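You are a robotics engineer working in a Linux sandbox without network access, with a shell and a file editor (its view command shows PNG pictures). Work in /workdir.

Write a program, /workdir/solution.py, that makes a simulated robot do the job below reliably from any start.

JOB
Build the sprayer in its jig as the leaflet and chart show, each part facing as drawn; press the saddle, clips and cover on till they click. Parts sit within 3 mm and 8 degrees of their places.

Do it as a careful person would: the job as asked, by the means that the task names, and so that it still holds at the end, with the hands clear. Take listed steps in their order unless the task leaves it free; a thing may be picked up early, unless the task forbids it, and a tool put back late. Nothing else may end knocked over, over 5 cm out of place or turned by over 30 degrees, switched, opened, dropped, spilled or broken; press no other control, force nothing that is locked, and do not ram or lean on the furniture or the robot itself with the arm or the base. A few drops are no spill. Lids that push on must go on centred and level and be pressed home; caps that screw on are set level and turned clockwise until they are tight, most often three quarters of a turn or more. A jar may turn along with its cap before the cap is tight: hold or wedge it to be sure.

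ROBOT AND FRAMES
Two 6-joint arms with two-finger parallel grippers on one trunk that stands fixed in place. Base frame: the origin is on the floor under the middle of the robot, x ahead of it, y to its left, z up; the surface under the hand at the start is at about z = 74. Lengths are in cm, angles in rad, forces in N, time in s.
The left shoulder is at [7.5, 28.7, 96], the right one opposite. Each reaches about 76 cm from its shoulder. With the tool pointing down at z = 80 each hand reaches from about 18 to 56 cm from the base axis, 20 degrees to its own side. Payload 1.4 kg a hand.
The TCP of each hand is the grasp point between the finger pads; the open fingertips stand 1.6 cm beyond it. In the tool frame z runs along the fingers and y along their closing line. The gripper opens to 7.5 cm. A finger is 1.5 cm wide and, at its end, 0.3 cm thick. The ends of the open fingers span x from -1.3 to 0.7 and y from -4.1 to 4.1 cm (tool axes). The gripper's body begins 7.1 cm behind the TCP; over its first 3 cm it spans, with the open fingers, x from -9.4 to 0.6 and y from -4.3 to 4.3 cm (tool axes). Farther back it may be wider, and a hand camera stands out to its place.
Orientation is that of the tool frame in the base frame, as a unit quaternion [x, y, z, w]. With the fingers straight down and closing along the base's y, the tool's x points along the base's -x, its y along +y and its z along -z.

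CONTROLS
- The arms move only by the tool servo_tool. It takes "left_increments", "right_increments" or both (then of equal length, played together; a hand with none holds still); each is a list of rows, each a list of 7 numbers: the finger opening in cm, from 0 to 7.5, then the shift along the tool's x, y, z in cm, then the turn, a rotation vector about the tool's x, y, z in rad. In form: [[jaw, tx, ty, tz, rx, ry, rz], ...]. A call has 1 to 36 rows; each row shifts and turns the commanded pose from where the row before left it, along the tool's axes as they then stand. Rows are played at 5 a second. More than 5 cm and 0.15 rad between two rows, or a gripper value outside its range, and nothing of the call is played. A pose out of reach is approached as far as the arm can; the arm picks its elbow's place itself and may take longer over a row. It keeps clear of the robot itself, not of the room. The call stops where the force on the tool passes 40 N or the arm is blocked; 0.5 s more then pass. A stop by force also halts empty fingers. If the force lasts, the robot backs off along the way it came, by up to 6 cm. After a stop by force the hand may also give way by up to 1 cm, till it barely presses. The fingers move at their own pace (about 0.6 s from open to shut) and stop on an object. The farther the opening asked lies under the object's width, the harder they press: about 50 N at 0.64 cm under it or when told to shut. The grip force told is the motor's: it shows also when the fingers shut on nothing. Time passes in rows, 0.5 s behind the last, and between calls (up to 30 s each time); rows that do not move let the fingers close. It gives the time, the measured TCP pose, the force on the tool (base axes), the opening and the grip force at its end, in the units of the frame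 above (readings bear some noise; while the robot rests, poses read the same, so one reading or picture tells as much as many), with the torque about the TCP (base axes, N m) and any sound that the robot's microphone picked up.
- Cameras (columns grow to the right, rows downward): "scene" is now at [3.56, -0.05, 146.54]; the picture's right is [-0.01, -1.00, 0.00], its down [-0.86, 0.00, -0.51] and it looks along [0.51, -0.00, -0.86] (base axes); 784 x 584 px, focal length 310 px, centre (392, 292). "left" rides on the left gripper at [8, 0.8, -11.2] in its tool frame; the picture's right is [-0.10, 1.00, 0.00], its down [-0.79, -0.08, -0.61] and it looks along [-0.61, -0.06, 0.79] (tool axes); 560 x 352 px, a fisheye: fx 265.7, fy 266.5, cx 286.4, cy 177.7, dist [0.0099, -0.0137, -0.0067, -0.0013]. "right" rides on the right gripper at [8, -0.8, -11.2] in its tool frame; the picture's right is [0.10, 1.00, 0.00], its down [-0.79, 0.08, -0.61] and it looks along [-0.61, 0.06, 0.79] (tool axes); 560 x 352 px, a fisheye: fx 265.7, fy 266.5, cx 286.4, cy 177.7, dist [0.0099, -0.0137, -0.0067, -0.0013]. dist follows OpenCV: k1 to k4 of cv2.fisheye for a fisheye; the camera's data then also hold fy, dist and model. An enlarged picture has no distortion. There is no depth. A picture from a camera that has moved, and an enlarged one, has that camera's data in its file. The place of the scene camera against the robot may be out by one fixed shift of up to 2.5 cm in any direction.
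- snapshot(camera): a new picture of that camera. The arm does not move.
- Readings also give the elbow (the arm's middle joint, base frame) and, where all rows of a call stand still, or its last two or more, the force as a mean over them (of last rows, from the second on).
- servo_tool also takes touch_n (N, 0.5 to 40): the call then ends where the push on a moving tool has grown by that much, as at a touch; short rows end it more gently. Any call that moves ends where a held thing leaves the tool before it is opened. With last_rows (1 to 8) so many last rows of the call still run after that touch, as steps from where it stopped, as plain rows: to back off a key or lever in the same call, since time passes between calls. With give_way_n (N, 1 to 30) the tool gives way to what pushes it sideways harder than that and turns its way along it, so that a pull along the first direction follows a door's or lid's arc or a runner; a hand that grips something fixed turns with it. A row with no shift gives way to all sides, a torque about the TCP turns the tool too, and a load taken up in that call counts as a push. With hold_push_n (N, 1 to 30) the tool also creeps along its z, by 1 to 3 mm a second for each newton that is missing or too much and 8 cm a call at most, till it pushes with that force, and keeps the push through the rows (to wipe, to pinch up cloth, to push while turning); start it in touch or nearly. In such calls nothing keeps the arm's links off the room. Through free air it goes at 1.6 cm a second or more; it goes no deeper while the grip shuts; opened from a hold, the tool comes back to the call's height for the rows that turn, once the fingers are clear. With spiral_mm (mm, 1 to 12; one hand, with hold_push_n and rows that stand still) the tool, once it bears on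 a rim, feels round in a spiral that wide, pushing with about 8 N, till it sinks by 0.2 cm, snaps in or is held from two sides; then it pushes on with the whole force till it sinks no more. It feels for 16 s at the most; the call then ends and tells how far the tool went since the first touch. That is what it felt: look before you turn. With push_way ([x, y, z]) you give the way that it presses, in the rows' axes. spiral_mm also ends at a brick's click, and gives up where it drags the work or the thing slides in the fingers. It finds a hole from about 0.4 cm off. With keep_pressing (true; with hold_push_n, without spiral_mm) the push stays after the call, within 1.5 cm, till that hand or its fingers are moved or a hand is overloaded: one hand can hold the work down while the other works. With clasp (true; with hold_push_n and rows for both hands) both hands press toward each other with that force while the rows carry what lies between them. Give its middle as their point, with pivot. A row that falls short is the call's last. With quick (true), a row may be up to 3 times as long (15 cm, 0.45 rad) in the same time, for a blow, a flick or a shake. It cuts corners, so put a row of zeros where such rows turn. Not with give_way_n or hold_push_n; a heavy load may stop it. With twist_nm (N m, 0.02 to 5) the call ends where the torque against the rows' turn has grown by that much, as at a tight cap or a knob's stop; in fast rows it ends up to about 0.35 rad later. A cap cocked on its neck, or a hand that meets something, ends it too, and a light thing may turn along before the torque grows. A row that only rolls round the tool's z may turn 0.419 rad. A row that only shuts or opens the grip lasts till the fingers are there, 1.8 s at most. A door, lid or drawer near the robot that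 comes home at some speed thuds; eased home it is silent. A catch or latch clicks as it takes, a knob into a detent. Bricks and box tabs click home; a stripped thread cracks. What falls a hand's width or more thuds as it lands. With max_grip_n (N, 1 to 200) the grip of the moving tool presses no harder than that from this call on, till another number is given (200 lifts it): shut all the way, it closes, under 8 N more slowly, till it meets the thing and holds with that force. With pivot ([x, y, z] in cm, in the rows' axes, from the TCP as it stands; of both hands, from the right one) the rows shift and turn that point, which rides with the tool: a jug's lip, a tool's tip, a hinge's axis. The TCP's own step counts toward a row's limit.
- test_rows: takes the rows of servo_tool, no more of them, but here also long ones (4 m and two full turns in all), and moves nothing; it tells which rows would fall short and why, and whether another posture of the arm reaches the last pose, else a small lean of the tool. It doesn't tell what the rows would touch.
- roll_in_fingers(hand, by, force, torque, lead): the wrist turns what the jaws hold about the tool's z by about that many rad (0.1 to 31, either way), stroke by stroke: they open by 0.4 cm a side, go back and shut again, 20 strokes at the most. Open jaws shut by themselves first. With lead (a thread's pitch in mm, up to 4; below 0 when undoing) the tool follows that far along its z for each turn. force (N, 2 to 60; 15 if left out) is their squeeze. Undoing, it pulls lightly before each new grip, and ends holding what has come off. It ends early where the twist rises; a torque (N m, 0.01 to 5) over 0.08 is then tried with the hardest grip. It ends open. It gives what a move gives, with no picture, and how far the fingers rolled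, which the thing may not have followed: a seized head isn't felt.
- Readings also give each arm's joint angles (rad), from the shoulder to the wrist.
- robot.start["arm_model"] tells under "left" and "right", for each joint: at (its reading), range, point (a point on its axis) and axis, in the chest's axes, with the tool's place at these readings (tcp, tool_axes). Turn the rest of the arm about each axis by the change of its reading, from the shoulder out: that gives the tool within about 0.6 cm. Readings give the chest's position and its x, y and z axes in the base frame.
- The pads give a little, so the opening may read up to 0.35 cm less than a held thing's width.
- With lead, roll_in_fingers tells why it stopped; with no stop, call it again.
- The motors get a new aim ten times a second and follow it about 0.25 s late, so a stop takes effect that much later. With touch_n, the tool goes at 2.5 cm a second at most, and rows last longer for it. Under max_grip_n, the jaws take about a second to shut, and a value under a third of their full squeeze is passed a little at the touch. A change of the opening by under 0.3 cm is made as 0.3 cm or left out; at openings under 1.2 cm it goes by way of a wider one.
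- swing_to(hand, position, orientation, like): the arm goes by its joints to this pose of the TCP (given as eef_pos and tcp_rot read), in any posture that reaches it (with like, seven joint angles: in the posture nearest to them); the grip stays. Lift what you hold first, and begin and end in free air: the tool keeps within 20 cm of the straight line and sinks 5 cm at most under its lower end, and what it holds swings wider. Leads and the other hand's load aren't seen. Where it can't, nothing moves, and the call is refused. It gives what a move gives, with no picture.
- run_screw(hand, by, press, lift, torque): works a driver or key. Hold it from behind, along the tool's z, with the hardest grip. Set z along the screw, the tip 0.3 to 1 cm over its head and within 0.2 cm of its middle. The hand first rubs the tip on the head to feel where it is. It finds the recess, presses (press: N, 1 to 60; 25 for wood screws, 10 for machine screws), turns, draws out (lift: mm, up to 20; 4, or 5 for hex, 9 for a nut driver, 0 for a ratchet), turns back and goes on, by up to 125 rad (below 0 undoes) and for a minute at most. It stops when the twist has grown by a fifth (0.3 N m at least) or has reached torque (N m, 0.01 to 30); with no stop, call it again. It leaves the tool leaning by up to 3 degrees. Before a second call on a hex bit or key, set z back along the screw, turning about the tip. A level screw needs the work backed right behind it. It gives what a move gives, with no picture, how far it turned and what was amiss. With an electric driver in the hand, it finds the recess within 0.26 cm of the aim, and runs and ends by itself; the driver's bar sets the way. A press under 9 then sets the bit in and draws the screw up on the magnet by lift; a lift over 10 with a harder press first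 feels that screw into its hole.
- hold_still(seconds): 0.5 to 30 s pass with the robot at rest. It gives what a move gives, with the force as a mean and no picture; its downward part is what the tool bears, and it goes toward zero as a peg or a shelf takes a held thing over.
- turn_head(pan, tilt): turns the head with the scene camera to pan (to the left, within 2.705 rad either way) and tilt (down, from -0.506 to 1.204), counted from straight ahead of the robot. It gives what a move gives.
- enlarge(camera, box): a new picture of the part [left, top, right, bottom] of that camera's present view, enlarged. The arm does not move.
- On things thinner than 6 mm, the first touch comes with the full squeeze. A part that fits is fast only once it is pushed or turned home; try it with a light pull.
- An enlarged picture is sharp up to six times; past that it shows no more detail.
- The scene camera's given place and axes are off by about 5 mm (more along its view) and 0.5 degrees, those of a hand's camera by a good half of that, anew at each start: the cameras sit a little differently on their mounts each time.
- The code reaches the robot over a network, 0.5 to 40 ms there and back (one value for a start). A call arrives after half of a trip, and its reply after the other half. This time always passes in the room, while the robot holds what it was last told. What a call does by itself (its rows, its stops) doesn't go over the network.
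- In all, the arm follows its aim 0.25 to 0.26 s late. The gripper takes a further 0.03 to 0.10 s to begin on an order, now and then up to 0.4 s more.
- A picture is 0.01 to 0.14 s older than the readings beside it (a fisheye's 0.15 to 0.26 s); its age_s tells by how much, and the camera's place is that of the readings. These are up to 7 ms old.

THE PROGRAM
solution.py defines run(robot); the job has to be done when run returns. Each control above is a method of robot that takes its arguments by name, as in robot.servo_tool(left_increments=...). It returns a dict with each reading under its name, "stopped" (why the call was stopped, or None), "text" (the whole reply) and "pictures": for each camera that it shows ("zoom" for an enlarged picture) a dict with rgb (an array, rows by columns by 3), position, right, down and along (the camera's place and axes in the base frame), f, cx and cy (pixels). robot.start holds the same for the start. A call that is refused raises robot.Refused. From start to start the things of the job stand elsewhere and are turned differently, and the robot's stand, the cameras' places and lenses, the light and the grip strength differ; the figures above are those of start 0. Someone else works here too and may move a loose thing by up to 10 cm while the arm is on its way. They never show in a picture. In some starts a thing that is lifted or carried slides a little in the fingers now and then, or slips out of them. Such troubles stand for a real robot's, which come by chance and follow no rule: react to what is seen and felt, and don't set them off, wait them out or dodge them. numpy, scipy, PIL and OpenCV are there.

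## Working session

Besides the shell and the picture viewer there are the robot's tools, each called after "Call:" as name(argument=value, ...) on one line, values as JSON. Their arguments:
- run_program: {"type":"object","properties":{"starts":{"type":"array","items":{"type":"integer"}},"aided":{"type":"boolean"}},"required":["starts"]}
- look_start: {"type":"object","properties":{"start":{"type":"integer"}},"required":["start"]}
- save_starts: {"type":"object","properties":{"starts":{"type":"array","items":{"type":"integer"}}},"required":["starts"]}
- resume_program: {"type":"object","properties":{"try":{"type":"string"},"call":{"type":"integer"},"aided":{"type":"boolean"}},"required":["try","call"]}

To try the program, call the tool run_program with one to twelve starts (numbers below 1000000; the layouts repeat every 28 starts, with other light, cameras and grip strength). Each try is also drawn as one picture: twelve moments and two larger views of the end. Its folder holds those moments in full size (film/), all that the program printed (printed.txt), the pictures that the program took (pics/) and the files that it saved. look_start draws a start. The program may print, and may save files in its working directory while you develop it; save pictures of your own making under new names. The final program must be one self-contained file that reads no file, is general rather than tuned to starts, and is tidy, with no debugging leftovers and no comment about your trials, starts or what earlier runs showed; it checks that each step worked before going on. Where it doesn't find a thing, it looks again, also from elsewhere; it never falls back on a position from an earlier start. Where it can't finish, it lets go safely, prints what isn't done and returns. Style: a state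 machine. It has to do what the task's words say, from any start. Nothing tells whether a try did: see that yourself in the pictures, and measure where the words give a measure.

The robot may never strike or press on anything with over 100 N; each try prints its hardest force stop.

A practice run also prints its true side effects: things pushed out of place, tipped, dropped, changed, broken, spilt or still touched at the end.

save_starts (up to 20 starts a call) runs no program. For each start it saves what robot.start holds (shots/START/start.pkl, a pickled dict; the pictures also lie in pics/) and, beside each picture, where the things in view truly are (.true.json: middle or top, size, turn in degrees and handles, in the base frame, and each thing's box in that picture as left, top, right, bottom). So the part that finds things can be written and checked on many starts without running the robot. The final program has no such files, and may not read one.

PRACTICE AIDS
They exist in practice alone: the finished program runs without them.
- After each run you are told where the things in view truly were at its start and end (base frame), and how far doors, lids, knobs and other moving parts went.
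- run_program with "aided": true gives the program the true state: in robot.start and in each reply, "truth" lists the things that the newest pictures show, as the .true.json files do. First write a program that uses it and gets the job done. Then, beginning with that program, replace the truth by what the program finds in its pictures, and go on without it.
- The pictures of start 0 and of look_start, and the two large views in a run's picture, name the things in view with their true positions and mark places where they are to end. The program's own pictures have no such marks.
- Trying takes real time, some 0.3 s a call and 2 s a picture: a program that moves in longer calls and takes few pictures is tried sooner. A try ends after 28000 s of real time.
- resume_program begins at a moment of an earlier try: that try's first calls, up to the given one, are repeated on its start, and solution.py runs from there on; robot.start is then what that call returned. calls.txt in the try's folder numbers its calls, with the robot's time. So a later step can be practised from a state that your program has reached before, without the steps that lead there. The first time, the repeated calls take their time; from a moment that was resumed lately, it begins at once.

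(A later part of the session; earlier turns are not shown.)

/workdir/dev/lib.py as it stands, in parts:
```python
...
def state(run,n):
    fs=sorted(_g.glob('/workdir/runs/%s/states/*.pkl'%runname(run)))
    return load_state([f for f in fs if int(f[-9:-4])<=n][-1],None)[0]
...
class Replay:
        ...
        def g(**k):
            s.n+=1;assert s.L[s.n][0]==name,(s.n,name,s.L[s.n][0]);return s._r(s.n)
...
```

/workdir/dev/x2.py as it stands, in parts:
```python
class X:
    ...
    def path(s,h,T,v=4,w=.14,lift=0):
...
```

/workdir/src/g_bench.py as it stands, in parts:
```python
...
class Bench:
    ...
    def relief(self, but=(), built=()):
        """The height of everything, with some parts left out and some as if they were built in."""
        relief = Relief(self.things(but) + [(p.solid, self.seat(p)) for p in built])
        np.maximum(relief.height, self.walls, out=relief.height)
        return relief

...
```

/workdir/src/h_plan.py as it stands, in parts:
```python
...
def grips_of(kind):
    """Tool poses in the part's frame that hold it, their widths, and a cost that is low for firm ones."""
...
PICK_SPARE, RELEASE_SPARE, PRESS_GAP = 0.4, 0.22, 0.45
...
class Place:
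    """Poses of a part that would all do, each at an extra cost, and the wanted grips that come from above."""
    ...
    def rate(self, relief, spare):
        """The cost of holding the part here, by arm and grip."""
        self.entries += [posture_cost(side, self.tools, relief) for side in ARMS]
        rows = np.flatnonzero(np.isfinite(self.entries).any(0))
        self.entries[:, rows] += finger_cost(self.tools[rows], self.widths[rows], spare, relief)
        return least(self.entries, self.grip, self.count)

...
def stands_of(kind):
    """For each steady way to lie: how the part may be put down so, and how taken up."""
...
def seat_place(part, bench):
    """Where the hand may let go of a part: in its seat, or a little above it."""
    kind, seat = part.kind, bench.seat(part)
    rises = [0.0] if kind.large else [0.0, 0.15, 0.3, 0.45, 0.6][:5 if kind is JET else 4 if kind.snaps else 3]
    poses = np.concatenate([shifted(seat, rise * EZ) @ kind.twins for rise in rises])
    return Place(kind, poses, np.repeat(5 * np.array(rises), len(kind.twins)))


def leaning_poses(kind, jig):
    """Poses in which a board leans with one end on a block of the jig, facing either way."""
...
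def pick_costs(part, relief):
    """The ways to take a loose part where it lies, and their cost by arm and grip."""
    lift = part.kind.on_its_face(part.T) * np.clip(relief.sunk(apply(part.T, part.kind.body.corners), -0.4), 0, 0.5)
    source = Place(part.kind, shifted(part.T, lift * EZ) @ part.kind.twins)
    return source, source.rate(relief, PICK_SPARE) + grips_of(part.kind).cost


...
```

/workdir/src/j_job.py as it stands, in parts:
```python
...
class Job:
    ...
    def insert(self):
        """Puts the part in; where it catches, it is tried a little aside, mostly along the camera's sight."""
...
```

```bash
cd /workdir; cat > dev/flow.sh <<'EOF'
#!/bin/bash
# flow.sh RUN FROM [TO]: condensed log
awk -v a=$2 -v b=${3:-99999} '/^[0-9]+ t=/{n=$1} n>=a&&n<=b' /workdir/runs/$1/log.txt | grep -v "^ *\(step\|align\|inserted\|released\|[0-9]* base\|touch\|push\|TRAVEL\|REPLY\|scan\)" | sed -E 's/ t=[0-9]+ real=[0-9]+//; s/ (board|shell|cover)$//; s/ s-?[0-9.]+%//; s/^ +/ /' | awk '/^[0-9]/{printf "\n%s",$0;next}{printf " |%s",substr($0,1,110)}'; echo
EOF
chmod +x dev/flow.sh; for s in 2 4; do n=$(grep -B3 "DRILL" runs/041_start$s/log.txt | grep "carry lamp" | cut -d' ' -f1); echo "== $s"; dev/flow.sh 041_start$s $n | cut -c1-330 | head -40; done
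```

```text
== 2

235 carry lamp | DRILL drop at row 13 of 23 | STOPPED Stopped('drill') gap 0.00 [-0.20 -0.50 0.20]
237 recover lamp
239 choose lamp
239 check lamp | 245 placed0 0.07 [1.17 12.82 1.21] [3.20 3.30 37.40] n426 | CHECK lamp board 12.93 37.73 | 248 placed0 0.05 [1.39 12.03 0.53] [-33.10 -2.90 -4.40] n685 | CHECK lamp board 12.12 33.49
248 search lamp | survey: jig [56.50 2.68] boards [1, -1] missing []
258 choose lamp
258 plan lamp | NO PLAN
258 sweep lamp | 260 sight 0.46 [-0.20 0.02 0.05] [-0.80 -1.60 0.10]  | sweep [65.77 16.96 76.38] t25 az-13 r24 sl3.4 [58.77 16.96 76.38] t25 az-13 r24 sl10.3 | at [0.10 -0.01 0.20] [-2.40 -0.30 0.20] [63.5, 15.9, 74.7] y90 t113 | at [0.42 0.04 0.12] [1.70 0.10 -0.30] [56.8, 15.5, 74.8] y90 t118 | at [-0.03 -0.05 -0.25] [0.80 -0
267 search lamp | survey: jig [56.50 2.68] boards [1, -1] missing []
277 choose lamp
277 plan lamp | L w3.6 c6.1 [57.32 16.48 76.63] t21 az-90 r0 sl2.3 -> [54.00 21.17 76.57] t21 az-90 r0 sl5.5 table ROUGH
277 approach lamp | 279 sight 0.43 [-0.17 0.01 -0.13] [-0.80 0.30 0.10]  | 281 sight 0.58 [-0.002 -0.076 -0.031] [-0.30 -0.20 -0.00]  | reach [0.24 -0.01 0.19] [-0.40 0.30 1.00] open 1.80 | reach again [-0.047 0.001 0.029] [1.50 -0.50 0.00]
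291 grasp lamp | gap 0.00 3.60 F [1.60 -0.30 -1.30]
292 let_go lamp
295 relocate lamp | 297 sight 0.42 [0.05 0.07 -0.21] [-0.50 -0.20 0.10] 
297 choose lamp
297 plan lamp | L w3.6 c8.8 [57.20 16.99 76.24] t45 az-90 r0 sl2.8 -> [54.00 21.67 76.41] t45 az-90 r0 sl5.5 table ROUGH
297 approach lamp | 299 sight 0.56 [-0.01 -0.26 0.08] [1.70 0.20 -0.00]  | 301 sight 0.56 [0.01 -0.13 0.01] [0.10 -0.10 0.10]  | reach [0.34 0.05 -0.02] [-2.80 0.10 1.00] open 0.80
307 grasp lamp | gap 3.33 3.60 F [1.80 1.10 2.00] | 310 held 0.81 [0.13 -0.02 -0.18] [1.10 4.80 -0.60] n316
310 carry lamp
311 put_down lamp | 312 held 0.71 [-0.005 -0.005 0.011] [0.00 -0.20 -0.20] n307 | down [-0.034 0.012 0.051 0.004 0.001 0.001] [-1.70 -0.20 0.50]
315 release lamp | TRUTH lamp board [-8.00 26.52 -3.87] yaw -1 tilt 90
319 relocate lamp | 321 sight 0.39 [-0.10 -0.03 -0.78] [25.70 -1.30 -0.90] 
321 choose lamp
321 plan lamp | NO PLAN
321 sweep lamp | 323 sight 0.39 [-0.032 0.004 -0.012] [-0.000 -0.000 -0.000]  | sweep [55.61 22.06 75.64] t0 az0 r0 sl3.2 [49.54 18.56 75.64] t0 az0 r0 sl7.9 | at [-0.05 0.05 0.72] [0.40 -0.40 4.70] [53.7, 20.4, 74.1] y36 t90 | at [1.20 0.27 0.85] [4.80 0.10 0.80] [53.0, 19.9, 74.1] y179 t90 | at [0.03 -0.04 -0.10] [-0.20 -0.30 
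327 search lamp | survey: jig [56.50 2.68] boards [1, -1] missing []
337 choose lamp
337 plan lamp | NO PLAN
337 sweep lamp | 339 sight 0.37 [-0.29 -0.13 -0.16] [-0.00 0.00 -0.20]  | sweep [54.51 21.31 75.65] t0 az0 r0 sl5.2 [48.44 17.81 75.65] t0 az0 r0 sl9.9 | at [0.02 -0.00 0.71] [0.00 0.20 2.60] [53.0, 19.9, 74.1] y40 t90 | at [1.12 0.55 0.78] [0.20 1.40 1.30] [52.4, 19.4, 74.1] y178 t90 | at [0.30 0.13 0.14] [0.00 0.30 -0.80] [52.
344 search lamp | survey: jig [56.50 2.68] boards [1, -1] missing []
354 choose lamp
354 plan lamp | NO PLAN
354 sweep lamp | 356 sight 0.29 [-0.27 -0.18 -0.19] [-0.00 0.00 0.10]  | sweep [53.12 18.08 75.62] t0 az0 r0 sl4.8 [51.30 24.84 75.62] t0 az0 r0 sl7.2 | at [-0.11 0.02 0.71] [0.10 -1.10 3.20] [52.4, 19.4, 74.1] y-83 t90 | at [0.38 -0.71 0.79] [2.20 -1.60 1.90] [52.2, 20.5, 74.1] y-93 t90 | at [0.066 0.038 -0.069] [0.30 0.80 -0.4
363 search lamp | survey: jig [56.50 2.68] boards [1, -1] missing []
373 choose lamp
373 plan lamp | NO PLAN
373 sweep lamp | 375 sight 0.39 [-0.27 -0.07 -0.13] [0.00 0.00 -0.20]  | sweep [53.04 18.84 75.63] t0 az0 r0 sl4.0 [51.23 25.60 75.63] t0 az0 r0 sl6.3 | at [-0.30 -0.03 0.72] [2.40 -0.20 4.50] [52.2, 20.5, 74.1] y-81 t90 | at [0.41 -1.13 0.87] [1.60 -1.90 0.70] [52.0, 21.7, 74.1] y102 t90 | at [0.01 -0.09 0.05] [-1.90 -0.10 -1.2
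381 search lamp | survey: jig [56.50 2.68] boards [1, -1] missing []
== 4

158 carry lamp | DRILL drop at row 15 of 23 | STOPPED Stopped('drill') gap 0.00 [-3.80 0.50 -0.20]
160 recover lamp
162 choose lamp
162 check lamp | 167 placed0 0.06 [1.39 6.08 1.30] [-34.60 3.40 6.30] n456 | CHECK lamp board 6.37 35.32 | 171 placed0 0.05 [1.46 6.77 1.28] [33.40 1.30 3.40] n575 | CHECK lamp board 7.04 33.61
171 search lamp | survey: jig [55.81 6.72] boards [-1, 1] missing []
181 choose lamp
181 check lamp | 187 placed0 0.44 [-0.12 12.66 -0.45] [-113.90 6.10 63.60] n428 | CHECK lamp board 12.67 130.63 | 190 placed0 0.28 [-0.11 12.78 -0.15] [-120.60 5.40 61.70] n745 | CHECK lamp board 12.78 135.62
190 search lamp | survey: jig [55.81 6.72] boards [-1, 1] missing []
200 choose lamp
200 check lamp | 206 placed0 0.52 [-0.06 12.65 -0.24] [-130.00 47.00 -39.70] n480 | CHECK lamp board 12.65 143.83 | 209 placed0 0.25 [-0.11 12.80 -0.11] [-116.60 6.60 64.10] n761 | CHECK lamp board 12.80 133.26
209 search lamp | survey: jig [55.81 6.72] boards [-1, 1] missing ['lamp board']
221 choose lamp
221 check lamp | 227 placed0 0.44 [-0.11 12.51 -0.35] [-1.20 56.10 118.20] n300 | CHECK lamp board 12.52 130.83 | 230 placed0 0.26 [-0.22 12.17 -0.95] [80.90 -47.10 -22.40] n396 | CHECK lamp board 12.21 96.24
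230 search lamp | survey: jig [55.81 6.72] boards [-1, 1] missing ['lamp board']
248 choose lamp
248 plan lamp | R w0.2 c4.5 [43.99 6.68 77.69] t45 az90 r0 sl10.1 -> [60.72 -1.15 80.14] t45 az-0 r0 sl3.8 seat
248 approach lamp | 250 sight -0.12 [0.88 0.51 0.29] [0.00 -0.60 -3.60] 
250 look_again lamp | 252 sight -0.00 [-0.08 -0.13 0.01] [-0.70 -0.20 179.20] 
252 search lamp | survey: jig [55.81 6.72] boards [-1, 1] missing ['lamp board']
264 choose lamp
264 plan lamp | L w3.2 c29.5 [43.39 11.18 77.63] t54 az12 r16 sl23.2 -> [37.74 -0.26 76.13] t34 az45 r0 sl6.9 table
264 approach lamp | 266 sight -0.15 [-0.13 -0.57 0.75] [1.50 1.40 -5.10] 
266 look_again lamp | 268 sight -0.06 [0.11 0.03 -0.50] [24.00 44.70 -161.70] 
268 search lamp | survey: jig [55.81 6.72] boards [-1, 1] missing ['lamp board']
282 choose lamp
282 plan lamp | R w3.4 c29.3 [52.47 3.74 77.13] t49 az88 r2 sl5.3 -> [37.74 0.26 76.11] t34 az-45 r0 sl6.9 table
282 approach lamp | 284 sight 0.35 [0.01 -0.07 0.21] [2.00 2.00 0.60]  | 286 sight 0.28 [-0.00 -0.09 -0.19] [9.70 0.80 2.70]  | reach [0.017 -0.067 0.003] [-1.70 -1.50 1.30] open 1.80
291 grasp lamp | gap 0.00 3.40 F [0.50 0.40 0.50]
292 let_go lamp
295 relocate lamp | 297 sight 0.06 [-0.24 0.51 0.09] [-15.60 -1.10 -2.50] 
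297 choose lamp
297 search lamp | survey: jig [55.81 6.72] boards [-1, 1] missing []
307 choose lamp
307 plan lamp | R w3.4 c28.7 [49.86 5.30 80.46] t52 az89 r0 sl7.2 -> [37.19 0.81 75.94] t26 az-45 r0 sl7.6 table
307 approach lamp | 309 sight -0.12 [0.57 -0.10 -0.08] [0.00 0.30 -0.00] 
309 look_again lamp | 312 sight -0.17 [0.90 0.87 -0.07] [-179.00 2.30 -0.30] 
312 search lamp | survey: jig [55.81 6.72] boards [-1, 1] missing ['lamp board']
326 choose lamp
326 plan lamp | R w3.4 c32.1 [52.49 3.80 77.11] t49 az89 r1 sl5.1 -> [37.74 0.26 76.11] t34 az-45 r0 sl6.9 table
```

```bash
cd /workdir; for s in 6 7; do n=$(grep -B3 "DRILL" runs/041_start$s/log.txt | grep "carry lamp" | cut -d' ' -f1); echo "== $s"; dev/flow.sh 041_start$s $n | grep -v "^[0-9]* choose"| cut -c1-250 | head -32; done; s=8;  n=$(grep -B3 "DRILL" runs/041_start$s/log.txt | grep "carry charg" | cut -d' ' -f1); echo "== $s"; dev/flow.sh 041_start$s $n | grep -v "^[0-9]* choose"| cut -c1-250 | head -24
```

```text
== 6

242 carry lamp | DRILL drop at row 12 of 19 | STOPPED Stopped('drill') gap 0.00 [-1.40 0.20 0.30]
244 recover lamp
246 search lamp | survey: jig [45.15 -2.43] boards [1, -1] missing []
256 check lamp | 262 placed0 0.77 [-9.54 15.48 -0.57] [-45.60 -0.50 -0.10] n507 | CHECK lamp board 18.19 45.62 | 265 placed0 0.78 [-9.54 15.48 -0.56] [-45.90 -0.70 -0.10] n772 | CHECK lamp board 18.19 45.94
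265 mend lamp
265 plan lamp | R w3.4 c16.5 [41.93 4.71 79.41] t14 az91 r0 sl4.1 -> [39.30 -5.50 77.87] t50 az91 r0 sl20.0 block
265 approach lamp | reach [-0.03 -0.02 -0.24] [-0.80 0.20 -0.10] open 1.80
274 grasp lamp | gap 3.37 3.40 F [-0.30 -0.20 1.20] | 277 held 0.37 [-0.16 0.05 -0.15] [-0.40 -0.20 -0.10] n297
277 carry lamp
279 align lamp | 280 held 0.37 [-0.025 -0.006 0.031] [0.10 0.10 -0.10] n299 | 287 held 0.37 [0.028 -0.035 -0.036] [0.20 -0.20 0.20] n239 | 294 held 0.28 [-0.033 0.013 0.050] [0.30 0.10 -0.70] n206 | 300 held 0.08 [0.14 0.01 0.14] [-0.00 0.40 -0.10] n
305 insert lamp | 310 held 0.08 [0.13 0.00 0.15] [0.00 0.40 -0.10] n279 | 322 held 0.10 [0.11 -0.00 0.08] [0.10 0.30 -0.10] n277
322 release lamp | TRUTH lamp board [-5.38 19.72 -4.27] yaw -16 tilt 90
326 relocate lamp | 328 sight -0.18 [0.41 0.41 -0.02] [-178.60 -2.60 -4.00] 
328 search lamp | survey: jig [45.15 -2.43] boards [1, -1] missing []
338 check lamp
347 search lamp | survey: jig [45.15 -2.43] boards [1, -1] missing []
357 check lamp
366 search lamp | survey: jig [45.15 -2.43] boards [1, -1] missing []
376 check lamp
385 search lamp | survey: jig [45.15 -2.43] boards [1, -1] missing []
395 check lamp
404 search lamp | survey: jig [45.15 -2.43] boards [1, -1] missing ['lamp board']
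418 check lamp
427 search lamp | survey: jig [45.15 -2.43] boards [1, -1] missing ['lamp board']
439 check lamp
448 search lamp | survey: jig [45.15 -2.43] boards [1, -1] missing ['lamp board']
462 plan lamp | L w3.2 c26.0 [39.81 10.12 77.02] t30 az-55 r0 sl21.5 -> [43.44 21.32 76.31] t19 az-30 r0 sl18.2 table
462 approach lamp | 464 sight -0.16 [0.44 -0.54 0.09] [0.10 0.20 0.30] 
464 look_again lamp | 466 sight 0.00 [0.07 0.56 -0.01] [0.00 -0.00 -5.20] 
466 search lamp | survey: jig [45.15 -2.43] boards [1, -1] missing ['lamp board']
480 plan lamp | L w0.2 c4.7 [40.36 -0.26 80.08] t18 az-11 r9 sl15.2 -> [49.47 -10.30 80.03] t37 az1 r0 sl1.9 seat
== 7

173 carry lamp | DRILL drop at row 8 of 19 | STOPPED Stopped('drill') gap 0.00 [0.30 0.20 0.10]
175 recover lamp
177 search lamp | survey: jig [50.67 6.10] boards [1, -1] missing []
187 plan lamp | L w3.4 c16.8 [55.51 19.44 76.69] t23 az89 r0 sl1.5 -> [44.94 18.50 78.28] t35 az-91 r0 sl14.2 block
187 approach lamp | 189 sight 0.06 [-0.22 0.29 0.06] [-3.60 -1.30 -2.00] 
189 look_again lamp | 191 sight 0.13 [-0.04 -1.26 1.77] [-58.70 4.30 1.80] 
191 search lamp | survey: jig [50.67 6.10] boards [1, -1] missing []
201 plan lamp | L w3.4 c18.8 [55.51 19.44 76.69] t23 az89 r0 sl1.5 -> [44.94 18.50 78.28] t35 az-91 r0 sl14.2 block
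201 approach lamp | 203 sight 0.07 [-0.18 0.19 -0.07] [-2.80 -1.30 -1.90] 
203 look_again lamp | 205 sight 0.26 [0.04 -1.42 1.92] [-67.00 1.10 -0.10] 
205 plan lamp | L w0.2 c3.4 [53.97 18.73 78.68] t38 az0 r1 sl14.9 -> [55.03 -1.85 80.10] t37 az-1 r0 sl4.1 seat
205 approach lamp | 207 sight -0.11 [0.01 0.03 0.23] [-1.00 0.00 0.30]  | 209 sight -0.10 [-0.01 0.20 0.01] [-0.50 -0.00 3.20]  | reach [-0.059 -0.025 0.069] [-1.10 0.10 1.80] open 0.80
216 grasp lamp | gap 0.00 0.16 F [0.10 0.70 0.60]
217 let_go lamp
220 relocate lamp | 221 sight -0.11 [-0.09 -0.01 -0.01] [-0.70 0.00 0.70] 
221 search lamp | survey: jig [50.67 6.10] boards [1, -1] missing []
231 plan lamp | L w3.4 c20.9 [55.51 19.44 76.69] t23 az89 r0 sl1.5 -> [44.94 18.50 78.28] t35 az-91 r0 sl14.2 block
231 approach lamp | 233 sight 0.08 [-0.15 0.28 0.08] [-3.30 -1.00 -1.40] 
233 look_again lamp | 235 sight 0.13 [-0.06 -1.22 1.46] [-58.70 3.90 1.60] 
235 search lamp | survey: jig [50.67 6.10] boards [1, -1] missing []
245 plan lamp | L w3.4 c22.9 [55.52 19.44 76.69] t23 az89 r0 sl1.5 -> [44.94 18.50 78.28] t35 az-91 r0 sl14.2 block
245 approach lamp | 247 sight 0.05 [-0.22 0.22 -0.05] [-2.80 -1.00 -1.80] 
247 look_again lamp | 249 sight 0.13 [-0.08 -1.25 1.85] [-58.50 3.90 1.50] 
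249 search lamp | survey: jig [50.67 6.10] boards [1, -1] missing ['lamp board']
265 plan lamp | L w1.2 c1.8 [54.22 19.23 77.19] t18 az-7 r0 sl7.1 -> [50.63 23.95 77.20] t18 az-7 r0 sl11.5 table ROUGH
265 sweep lamp | 267 sight -0.14 [0.47 0.35 -0.45] [99.10 -8.70 -146.70] 
267 search lamp | survey: jig [50.67 6.10] boards [1, -1] missing ['lamp board']
283 plan lamp | L w0.9 c1.6 [53.99 19.26 77.14] t27 az-15 r0 sl11.2 -> [50.50 24.03 77.12] t27 az-15 r0 sl15.4 table ROUGH
283 approach lamp | 285 sight -0.15 [0.09 -0.42 0.15] [-2.70 0.80 -1.30] 
285 look_again lamp | 287 sight -0.14 [0.36 0.59 0.04] [137.90 -56.60 95.70] 
287 search lamp | survey: jig [50.67 6.10] boards [1, -1] missing ['lamp board']
== 8

398 carry charging | DRILL drop at row 6 of 20 | STOPPED Stopped('drill') gap 0.00 [-1.80 0.10 0.10]
400 recover charging
402 search charging | survey: jig [50.44 6.00] boards [1, -1] missing []
412 plan charging | R w2.9 c7.5 [44.95 -18.12 75.65] t0 az-6 r0 sl11.2 -> [37.97 -47.97 75.66] t0 az133 r0 sl17.7 table ROUGH
412 approach charging | 414 sight 0.32 [-0.31 0.21 -0.07] [-0.10 -0.10 0.20]  | 416 sight 0.15 [0.026 -0.006 -0.019] [-0.20 -0.30 -0.20] 
416 look_again charging | 418 sight 0.26 [-0.13 -0.09 -0.04] [0.10 0.10 0.10] 
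418 plan charging | NO PLAN
418 sweep charging | 420 sight 0.28 [0.078 0.021 0.083] [-0.00 -0.10 0.10]  | sweep [44.39 -18.42 76.17] t25 az-51 r24 sl2.9 [42.57 -11.66 76.17] t25 az-51 r24 sl8.9 | at [0.49 -0.48 0.88] [-0.40 -0.50 1.30] [45.9, -17.0, 74.2] y-90 t78 | at [0.48 -1
431 search charging | survey: jig [50.44 6.00] boards [1, -1] missing []
441 plan charging | R w0.2 c15.3 [43.57 -20.48 77.39] t28 az118 r23 sl8.2 -> [40.97 4.95 77.05] t39 az-14 r10 sl8.3 block
441 approach charging | 443 sight -0.18 [0.020 0.085 -0.052] [0.80 1.70 0.10] 
443 look_again charging | 445 sight -0.16 [0.64 0.05 -0.30] [-151.30 60.80 72.70] 
445 search charging | survey: jig [50.44 6.00] boards [1, -1] missing []
455 plan charging | R w0.2 c15.5 [44.36 -19.73 78.46] t34 az107 r23 sl8.8 -> [41.51 5.19 78.46] t46 az-11 r10 sl9.7 block
455 approach charging | 457 sight -0.18 [-0.15 -0.07 0.03] [-0.80 -3.40 1.10] 
457 look_again charging | 459 sight -0.16 [0.32 0.04 -0.14] [-150.60 61.00 75.50] 
459 search charging | survey: jig [50.44 6.00] boards [1, -1] missing ['charging board']
471 plan charging | R w4.0 c31.8 [43.48 -17.78 75.83] t43 az-2 r0 sl26.5 -> [38.36 -46.67 75.83] t43 az-105 r0 sl17.9 table
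471 approach charging | 474 sight 0.11 [0.17 -0.08 0.07] [0.30 0.20 0.30] 
474 look_again charging | 476 sight 0.17 [-0.66 0.02 0.09] [0.10 0.10 -0.40] 
476 search charging | survey: jig [50.44 6.00] boards [1, -1] missing ['charging board']
488 plan charging | R w4.0 c33.8 [43.48 -17.74 75.83] t43 az-2 r0 sl26.5 -> [38.36 -46.67 75.83] t43 az-105 r0 sl17.9 table
488 approach charging | 491 sight 0.11 [0.18 -0.12 0.05] [0.30 0.20 0.20] 
```

```bash
cd /workdir/dev; cat ov2.py; python3 ov2.py 4 320 1 041_7:189:sight 041_7:191:sight 041_8:414:sight 041_8:416:sight 041_8:474:sight 041_8:443:sight 041_4:187:placed0 041_4:206:placed0 041_6:277:held 041_6:294:held 041_6:300:held 041_2:323:sight
```

```text
import sys,glob,cv2,numpy as np
from util import sheet
cols=int(sys.argv[1]);k=int(sys.argv[2]);crop=float(sys.argv[3]);ims=[];lab=[]
for a in sys.argv[4:]:
    r,n,w=a.split(':')
    for f in sorted(glob.glob('/workdir/runs/%s/ov/%05d_%s*'%(r.replace('_','_start'),int(n),w)))[-1:]:
        im=cv2.imread(f)[...,::-1];h,w_=im.shape[:2];c=int(h*(1-crop)/2);d=int(w_*(1-crop)/2)
        ims.append(cv2.resize(im[c:h-c,d:w_-d],(k,k*(h-2*c)//(w_-2*d)),interpolation=cv2.INTER_AREA));lab.append(a)
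sheet(ims,cols,labels=lab)
```

View /tmp/a.png

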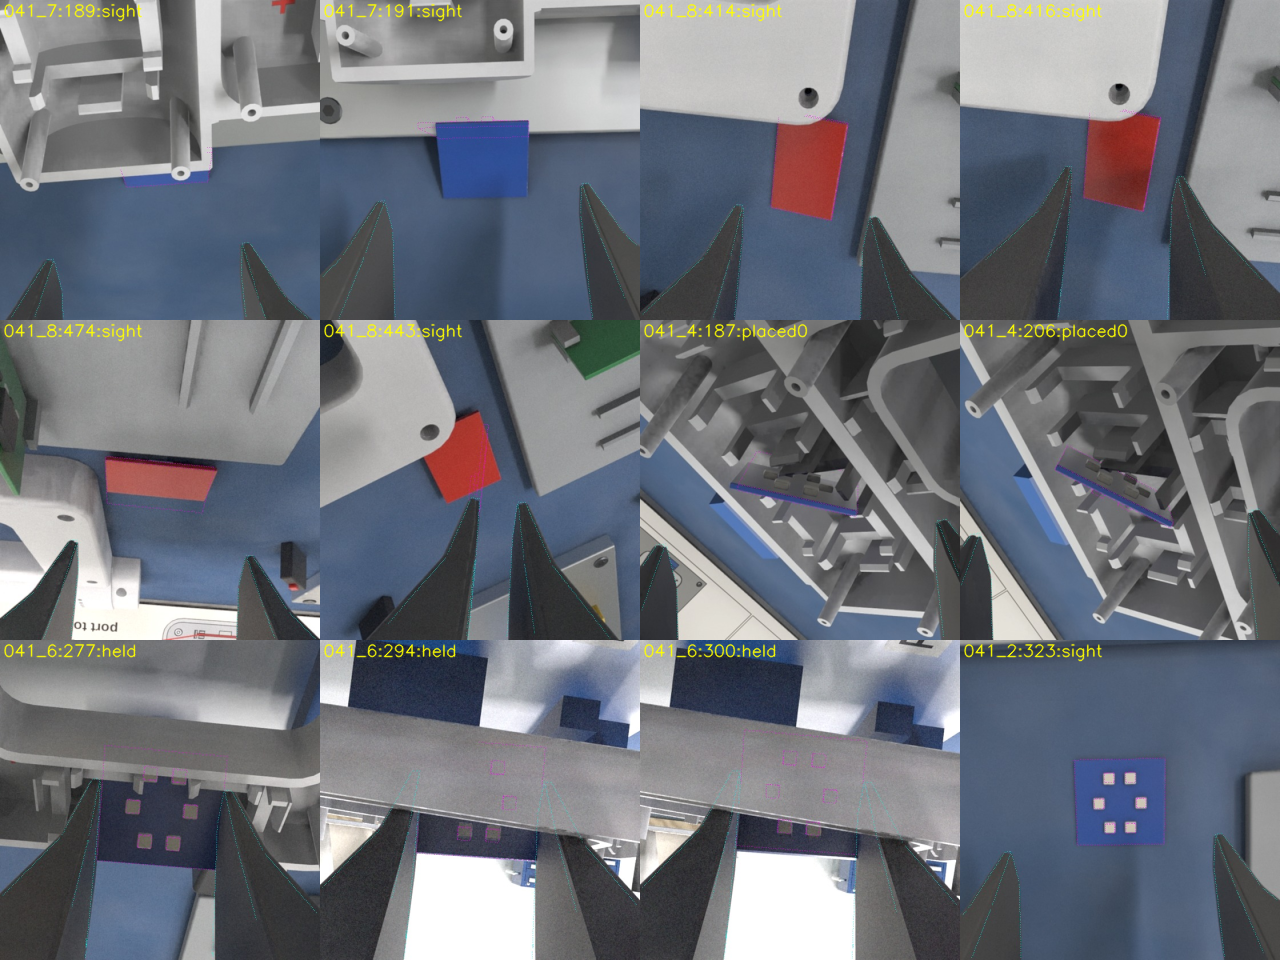

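```bash
cd /workdir/dev; cat t_plan.py | head -20; cat > /tmp/t2.py <<'EOF'
import sys; sys.path.insert(0,'/workdir/dev')
from t_plan import *
job=state('041_start2',337);b=job.bench;p=job.part;k=p.kind;g=grips_of(k);print(p.T[:3],b.jig[:3,3])
now=b.relief([p]);src,start=pick_costs(p,now);print('start',np.isfinite(start).sum(1),start.min(1))
seat=seat_place(p,b);direct=seat.rate(now,RELEASE_SPARE);print('direct',np.isfinite(direct).sum(1),direct.min(1),set(g.width[np.isfinite(direct).any(0)]))
for T in leaning_poses(k,b.jig):
    h=Place(k,T[None]).rate(now,PICK_SPARE);f=np.isfinite(h)
    print(T[:3,3],'edge',(f&(g.width>1)).sum(1),'face',(f&(g.width<1)).sum(1),'->seat',(h+direct).min(),'nip',(f&(g.cost>5.4)&(g.width>1)).sum(1))
for put,take in stands_of(k): print(len(put.tools),len(take.tools),set(g.width[take.grip]))
EOF
python3 /tmp/t2.py; n=$(grep -B3 "DRILL" ../runs/041_start9/log.txt | grep "carry charg" | cut -d' ' -f1); ./flow.sh 041_start9 $n | grep -v "^[0-9]* choose" | grep -v "^[0-9]* \(carry\|grasp\|insert\|align\|put_down\|recover\)" | cut -c1-200 | head -60
```

```text
import sys;sys.path.insert(0,'/workdir/dev')
from lib import *
def loadb(n):
    b=Bench();b.jig,b.boards,b.top,b.walls,Ts=pickle.load(open('/tmp/bench_%s.pkl'%n,'rb'))
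    for p,T in zip(b.parts,Ts):p.T=T
    return b
def truthb(n):
    J,tr=pickle.load(open('/tmp/truth20.pkl','rb'))[n];b=loadb('28');b.jig=pose(at=(*J[:2,3],75));used=[]
    sh=int(round((J[0,3]-51.6)/.4));b.top=np.roll(b.top,sh,0);w=np.roll(b.walls,4*sh+30,0);w[:400]=b.walls[:400];w[-100:]=104;b.walls=w
    for p in b.parts:
        x=[x for x in tr if x['name'] in p.name and x not in used]
        if not x: p.T=None;continue
        x=x[0];used.append(x);R=rz((x['yaw']+90)*DEG)
        if x['tilt']>60 and p.kind.round_axis is None: R=R@(rx(np.pi/2) if p.kind is SADDLE else ry(np.pi/2))
        p.T=p.kind.lying(R,[*(np.array(x['centre'])-R@p.solid.middle)[:2],max(74,x['foot_top_z'][0])])
    for sd,p,off in((1,b.parts[6],(-2.6,2.5,1.6)),(-1,b.parts[10],(0,4.6,1.3))): b.boards[sd]=p.T@pose(at=-np.array(off))
    g=b.ground()
    for p in b.parts[1:-1]:
        if p.T is not None: p.T=shifted(p.T,EZ*g.sunk(apply(p.T,p.solid.corners)))
    return b
[[ 1.     0.     0.005 53.493]
 [-0.005 -0.     1.    20.689]
 [ 0.    -1.    -0.    74.077]] [56.495  2.681 75.   ]
start [112   0] [6.531   inf]
direct [ 86 254] [2.028 0.813] {np.float64(0.16)}
[50.452 13.598 76.6  ] edge [17  0] face [195 140] ->seat 2.680732266360538 nip [17  0]
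[50.452 13.598 76.6  ] edge [17  0] face [195 140] ->seat inf nip [17  0]
[50.603  1.203 76.6  ] edge [ 0 10] face [193 168] ->seat 2.2372557507358066 nip [0 9]
[50.603  1.203 76.6  ] edge [ 0 10] face [193 168] ->seat inf nip [0 9]
108 60 {np.float64(3.2), np.float64(3.4)}
108 60 {np.float64(3.2), np.float64(3.4)}

371 search charging | survey: jig [55.39 7.45] boards [1, -1] missing []
381 plan charging | R w3.3 c0.8 [48.40 -9.81 77.00] t3 az7 r0 sl3.4 -> [40.91 -26.01 77.71] t3 az7 r0 sl14.9 table ROUGH
381 approach charging | 383 sight -0.10 [-0.13 -0.28 0.05] [0.00 0.10 -0.40] 
383 look_again charging | 385 sight -0.05 [-0.32 -0.01 -0.36] [-163.20 -12.10 72.20] 
385 search charging | survey: jig [55.39 7.45] boards [1, -1] missing []
395 plan charging | R w3.2 c0.7 [48.40 -9.81 77.01] t3 az7 r0 sl3.4 -> [40.91 -26.01 77.71] t3 az7 r0 sl14.9 table ROUGH
395 approach charging | 397 sight -0.11 [-0.08 -0.30 0.03] [0.10 -0.00 0.20] 
397 look_again charging | 399 sight -0.12 [0.96 0.10 0.09] [-163.00 -16.90 71.30] 
399 search charging | survey: jig [55.39 7.45] boards [1, -1] missing []
409 plan charging | R w2.1 c1.7 [48.35 -9.82 77.01] t0 az4 r0 sl4.9 -> [40.86 -26.02 77.71] t0 az4 r0 sl17.8 table ROUGH
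409 approach charging | 411 sight -0.14 [-0.37 -0.15 -0.05] [-2.70 -1.00 -7.30] 
411 look_again charging | 413 sight -0.07 [-0.38 0.00 -0.41] [-163.80 -11.70 72.00] 
413 search charging | survey: jig [55.39 7.45] boards [1, -1] missing ['charging board']
425 plan charging | R w4.0 c25.0 [49.28 -9.42 76.16] t3 az-50 r2 sl3.9 -> [40.99 -25.95 76.94] t21 az-75 r0 sl18.4 table
425 approach charging | 428 sight 0.47 [-0.19 0.14 -0.07] [-8.90 2.70 -0.50]  | 435 sight 0.19 [-0.068 -0.007 0.020] [-0.20 0.20 0.00]  | reach [-0.29 -0.18 -0.09] [-1.80 -1.00 1.40] open 1.80
456 release charging | TRUTH charging board [-6.26 -37.93 -2.92] yaw -75 tilt 76
460 relocate charging | 462 sight 0.93 [-0.06 -0.11 -0.06] [14.30 3.10 0.30] 
462 plan charging | R w4.0 c16.4 [40.92 -26.57 76.95] t31 az105 r1 sl12.6 -> [49.21 4.31 76.89] t50 az91 r0 sl7.6 block
462 approach charging | 464 sight 0.88 [-0.13 0.13 0.09] [6.60 1.60 -0.20]  | 466 sight 0.80 [0.031 0.042 -0.089] [0.40 0.20 -0.00]  | reach [-0.06 0.05 -0.28] [1.10 -0.90 0.70] open 1.30
493 release charging | TRUTH charging board [2.05 -5.83 -1.72] yaw 87 tilt 165
497 relocate charging | 500 sight 0.56 [0.01 0.28 -0.05] [-0.70 21.00 176.70] 
500 plan charging | L w0.2 c5.9 [46.55 6.20 78.39] t46 az-5 r4 sl19.4 -> [47.32 14.81 80.14] t45 az-90 r0 sl12.6 seat
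500 approach charging | 502 sight 0.16 [-0.063 -0.047 0.008] [-7.00 0.80 3.30] 
502 look_again charging | 504 sight 0.61 [-0.03 0.09 0.06] [0.60 28.70 177.20] 
504 plan charging | L w0.2 c6.9 [47.52 6.75 78.63] t15 az-94 r15 sl3.8 -> [47.36 10.37 80.37] t0 az-37 r0 sl8.8 seat
504 approach charging | 506 sight 0.50 [0.12 -0.21 0.05] [-0.80 -0.10 0.20]  | 508 sight 0.35 [0.023 -0.014 -0.006] [-0.60 -0.30 -0.20]  | reach [-0.014 -0.016 0.030] [-1.70 0.70 -0.60] open 0.80
529 release charging | TRUTH charging board [0.15 0.17 0.08] yaw 180 tilt 180
533 check charging | 538 placed0 0.60 [-0.018 0.036 0.038] [-0.10 -0.80 0.20] n363 | CHECK charging board 0.06 0.85
538 accept charging | FINAL charging board [0.15 0.17 0.08] yaw 180 tilt 180
538 plan control | R w0.2 c5.0 [38.87 -19.05 78.28] t38 az-1 r0 sl29.0 -> [48.57 8.20 80.13] t38 az0 r0 sl4.2 seat
538 approach control | 541 sight 0.43 [-0.16 0.13 -0.11] [0.30 0.90 -0.30]  | 543 sight 0.48 [0.06 -0.11 0.04] [-0.10 -0.60 -0.00]  | reach [-0.051 -0.042 -0.023] [0.20 -0.20 -1.40] open 1.80
556 search control | survey: jig [55.39 7.45] boards [1, -1] missing []
566 plan control | R w7.0 c14.2 [46.74 -12.97 77.08] t26 az-81 r6 sl4.6 -> [47.71 4.38 77.09] t43 az91 r0 sl7.3 block
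566 approach control | 568 sight 0.88 [-0.25 -0.03 0.01] [-1.30 0.70 0.40]  | 570 sight 0.70 [-0.014 0.067 -0.017] [0.10 0.10 -0.00]  | reach [0.15 0.18 -0.20] [-1.60 -0.40 1.50] open 0.50
596 lay_aside control | R w7.0 c12.5 [47.27 4.33 79.23] t41 az91 r0 sl7.0 -> [47.71 4.38 77.09] t43 az91 r0 sl7.3 block
613 lay_aside control | R w7.0 c12.9 [47.55 4.42 79.31] t43 az90 r0 sl7.3 -> [47.71 4.38 77.09] t43 az91 r0 sl7.3 block
714 lay_aside control | R w7.0 c13.2 [47.80 4.20 80.99] t43 az91 r1 sl6.8 -> [47.71 4.38 77.09] t43 az91 r0 sl7.3 block
787 lay_aside control | R w7.0 c13.3 [47.95 4.30 81.44] t42 az90 r0 sl6.8 -> [47.71 4.38 77.09] t43 az91 r0 sl7.3 block
852 lay_aside control | R w7.0 c13.3 [47.60 4.76 81.54] t43 az94 r2 sl5.8 -> [46.47 -12.67 76.71] t28 az-87 r9 sl3.4 table
859 release control | TRUTH control board [-5.88 -21.24 -2.82] yaw 89 tilt 89
863 relocate control | 865 sight 0.87 [-0.03 -0.02 -0.27] [-7.70 -8.90 3.00] 
865 plan control | R w2.6 c24.2 [46.36 -13.17 76.89] t22 az23 r0 sl14.3 -> [57.94 -43.01 76.08] t22 az14 r0 sl4.1 table
865 approach control | 867 sight 0.85 [0.22 0.12 -0.08] [0.10 1.70 -0.30]  | 869 sight 0.70 [0.011 -0.054 0.017] [0.00 0.10 -0.30]  | reach [0.06 -0.03 -0.26] [-2.40 -1.00 -0.10] open 1.80
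881 release control | TRUTH control board [5.42 -51.14 -3.72] yaw 25 tilt 85
885 relocate control | 887 sight 0.86 [-0.13 -0.04 -0.05] [-0.10 0.10 0.20] 
887 plan control | R w2.6 c24.2 [57.84 -43.02 76.09] t22 az14 r0 sl4.2 -> [57.94 -43.01 76.08] t22 az14 r0 sl4.1 table
887 approach control | 889 sight 0.66 [0.07 -0.06 -0.12] [0.10 0.20 -0.30]  | 891 sight 0.60 [0.07 0.13 -0.04] [2.00 1.00 0.30]  | reach [-0.06 -0.06 -0.26] [-1.80 1.20 1.10] open 1.80
908 release control | TRUTH control board [5.52 -51.14 -3.72] yaw 25 tilt 85
912 relocate control | 914 sight 0.84 [-0.12 -0.03 0.00] [-0.00 0.20 0.10] 
914 plan control | R w2.6 c24.2 [57.94 -42.92 76.09] t22 az14 r0 sl4.1 -> [57.94 -43.01 76.08] t22 az14 r0 sl4.1 table
914 approach control | 916 sight 0.65 [0.08 -0.09 -0.14] [0.10 0.30 -0.30]  | 918 sight 0.58 [0.02 0.13 -0.03] [2.10 0.90 0.10]  | reach [0.05 0.02 -0.22] [1.70 -0.50 2.30] open 1.80
936 release control | TRUTH control board [5.32 -51.14 -3.72] yaw 25 tilt 85
940 relocate control | 942 sight 0.81 [-0.14 -0.08 0.10] [0.00 0.10 -0.20] 
942 plan control | R w2.6 c24.2 [57.74 -43.00 76.09] t22 az14 r0 sl4.3 -> [57.94 -43.01 76.08] t22 az14 r0 sl4.1 table
942 approach control | 944 sight 0.69 [0.05 0.02 -0.15] [0.10 0.30 -0.60]  | 946 sight 0.61 [-0.01 0.10 -0.04] [2.10 0.90 0.30]  | reach [-0.19 0.04 -0.20] [0.60 -0.20 2.00] open 1.80
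962 release control | TRUTH control board [5.22 -51.04 -3.72] yaw 25 tilt 85
966 relocate control | 968 sight 0.82 [-0.30 -0.00 -0.01] [-0.10 -0.60 -0.60] 
968 plan control | R w2.6 c24.2 [57.58 -42.91 76.09] t22 az14 r0 sl4.5 -> [57.94 -43.01 76.08] t22 az14 r0 sl4.1 table
968 approach control | 970 sight 0.64 [0.13 -0.04 -0.15] [0.10 0.20 -0.50]  | 972 sight 0.60 [-0.01 0.14 -0.03] [2.10 1.00 0.10]  | reach [0.28 -0.05 0.02] [-1.00 0.30 0.20] open 1.80
```

```bash
cd /workdir/dev; awk '/^[0-9]+ t=/{n=$1} n>=576&&n<=640' ../runs/041_start9/log.txt | cut -c1-130 | head -60; python3 ov2.py 4 320 1 041_9:462:sight 041_9:500:sight 041_9:502:sight 041_9:504:sight 041_9:538:placed0 041_9:538:placed1 041_9:385:sight 041_9:383:sight; ls ../runs/041_start9/ov | awk -F_ '$1>575&&$1<625' | tr '\n' ' '
```

```text
577 t=969 real=1618 grasp control board
    gap 6.94 7.00 F [-0.10 0.80 0.90]
    580 held 0.92 [0.15 0.02 -0.09] [1.20 0.30 -1.10] n164 s-0.3%
580 t=972 real=1622 carry control board
581 t=976 real=1626 align control board
    582 held 0.66 [-0.020 0.002 0.054] [-0.20 -0.00 -0.10] n162 s-0.2%
    583 base 0.71 [-0.14 0.24 -0.05] [0.30 -0.10 -0.20] n436 s-0.0%
    align [-0.15 0.08 -1.54] [0.23 0.00 -0.54]
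    589 held 0.88 [0.002 -0.002 -0.010] [0.10 -0.10 -0.00] n169 s-0.2%
    589 base 0.83 [-0.12 0.04 -0.01] [0.00 -0.00 0.10] n166 s0.0%
    align [-0.06 0.09 -1.09] [-0.40 -0.33 0.11]
    595 held 0.85 [0.001 -0.000 -0.003] [0.000 0.000 0.000] n169 s-0.2%
    595 base 0.82 [0.043 0.014 -0.065] [0.000 0.000 -0.000] n165 s0.0%
    align [-0.06 0.12 -1.08] [-0.26 -0.06 0.28]
596 t=995 real=1650 lay_aside control board
    R w7.0 c12.5 [47.27 4.33 79.23] t41 az91 r0 sl7.0 -> [47.71 4.38 77.09] t43 az91 r0 sl7.3 block
597 t=997 real=1654 carry control board
598 t=999 real=1656 align control board
    599 held 0.77 [0.021 0.005 -0.031] [0.50 -0.20 0.20] n173 s-0.1%
    600 base 0.76 [-0.11 0.23 -0.12] [0.30 -0.10 -0.30] n449 s-0.0%
    align [0.28 -0.14 -1.52] [0.58 0.43 -0.51]
    606 held 0.68 [-0.010 0.001 0.007] [-0.20 -0.00 -0.10] n167 s-0.0%
    606 base 0.44 [-0.11 0.00 -0.10] [0.00 0.10 0.10] n55 s0.0%
    606 base 0.51 [-0.10 0.20 -0.14] [-0.50 -0.20 0.40] n225 s0.0%
    align [0.22 -0.27 -1.55] [-1.06 -0.88 -0.69]
    612 held 0.74 [0.004 -0.001 -0.005] [0.10 0.00 0.00] n169 s-0.1%
    612 base 0.40 [-0.006 0.024 -0.055] [-0.10 0.00 0.00] n41 s0.0%
    612 base 0.52 [-0.01 0.20 -0.09] [-0.50 -0.20 0.40] n216 s0.0%
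    align [0.22 -0.10 -1.59] [-1.79 -1.00 0.14]
613 t=1021 real=1686 lay_aside control board
    R w7.0 c12.9 [47.55 4.42 79.31] t43 az90 r0 sl7.3 -> [47.71 4.38 77.09] t43 az91 r0 sl7.3 block
614 t=1023 real=1688 carry control board
615 t=1025 real=1691 align control board
    616 held 0.78 [0.006 0.004 -0.000] [0.20 -0.30 0.20] n170 s-0.0%
    617 base 0.77 [-0.12 0.26 -0.23] [-0.10 -0.10 -0.30] n531 s-0.0%
    align [0.75 0.24 -1.25] [0.70 -0.63 -0.69]
    623 held 0.81 [0.005 0.001 -0.014] [0.00 0.20 0.00] n170 s-0.0%
    623 base 0.84 [-0.12 0.03 -0.11] [-0.10 -0.10 0.10] n104 s0.0%
    align [0.72 0.14 -1.32] [-0.63 -2.36 -0.47]
    629 held 0.85 [0.003 0.000 -0.004] [0.00 0.10 0.00] n170 s-0.0%
    629 base 0.93 [0.046 -0.013 -0.066] [0.00 0.10 -0.00] n111 s-0.0%
    align [0.73 0.16 -1.29] [-0.33 -1.84 -0.08]
    635 held 0.85 [-0.004 -0.000 0.010] [0.00 -0.10 -0.00] n172 s-0.0%
    635 base 0.91 [-0.019 0.005 -0.056] [-0.00 0.10 -0.00] n135 s0.0%
    align [0.71 0.19 -1.29] [-0.14 -1.86 -0.35]
    REPLY 1062.00 stopped in row 5 (right hand): the force on the tool passed its limit at 40 N (the readings are from after the s
    STOPPED Stopped('stopped in row 5 (right hand): the force on the tool passed its limit at 40 N (the readings are from after th
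640 t=1062 real=1739 recover control board
00580_held.jpg 00582_held.jpg 00583_base.jpg 00589_base.jpg 00589_held.jpg 00595_base.jpg 00595_held.jpg 00599_held.jpg 00600_base.jpg 00606_base.jpg 00606_held.jpg 00612_base.jpg 00612_held.jpg 00616_held.jpg 00617_base.jpg 00623_base.jpg 00623_held.jpg 
```

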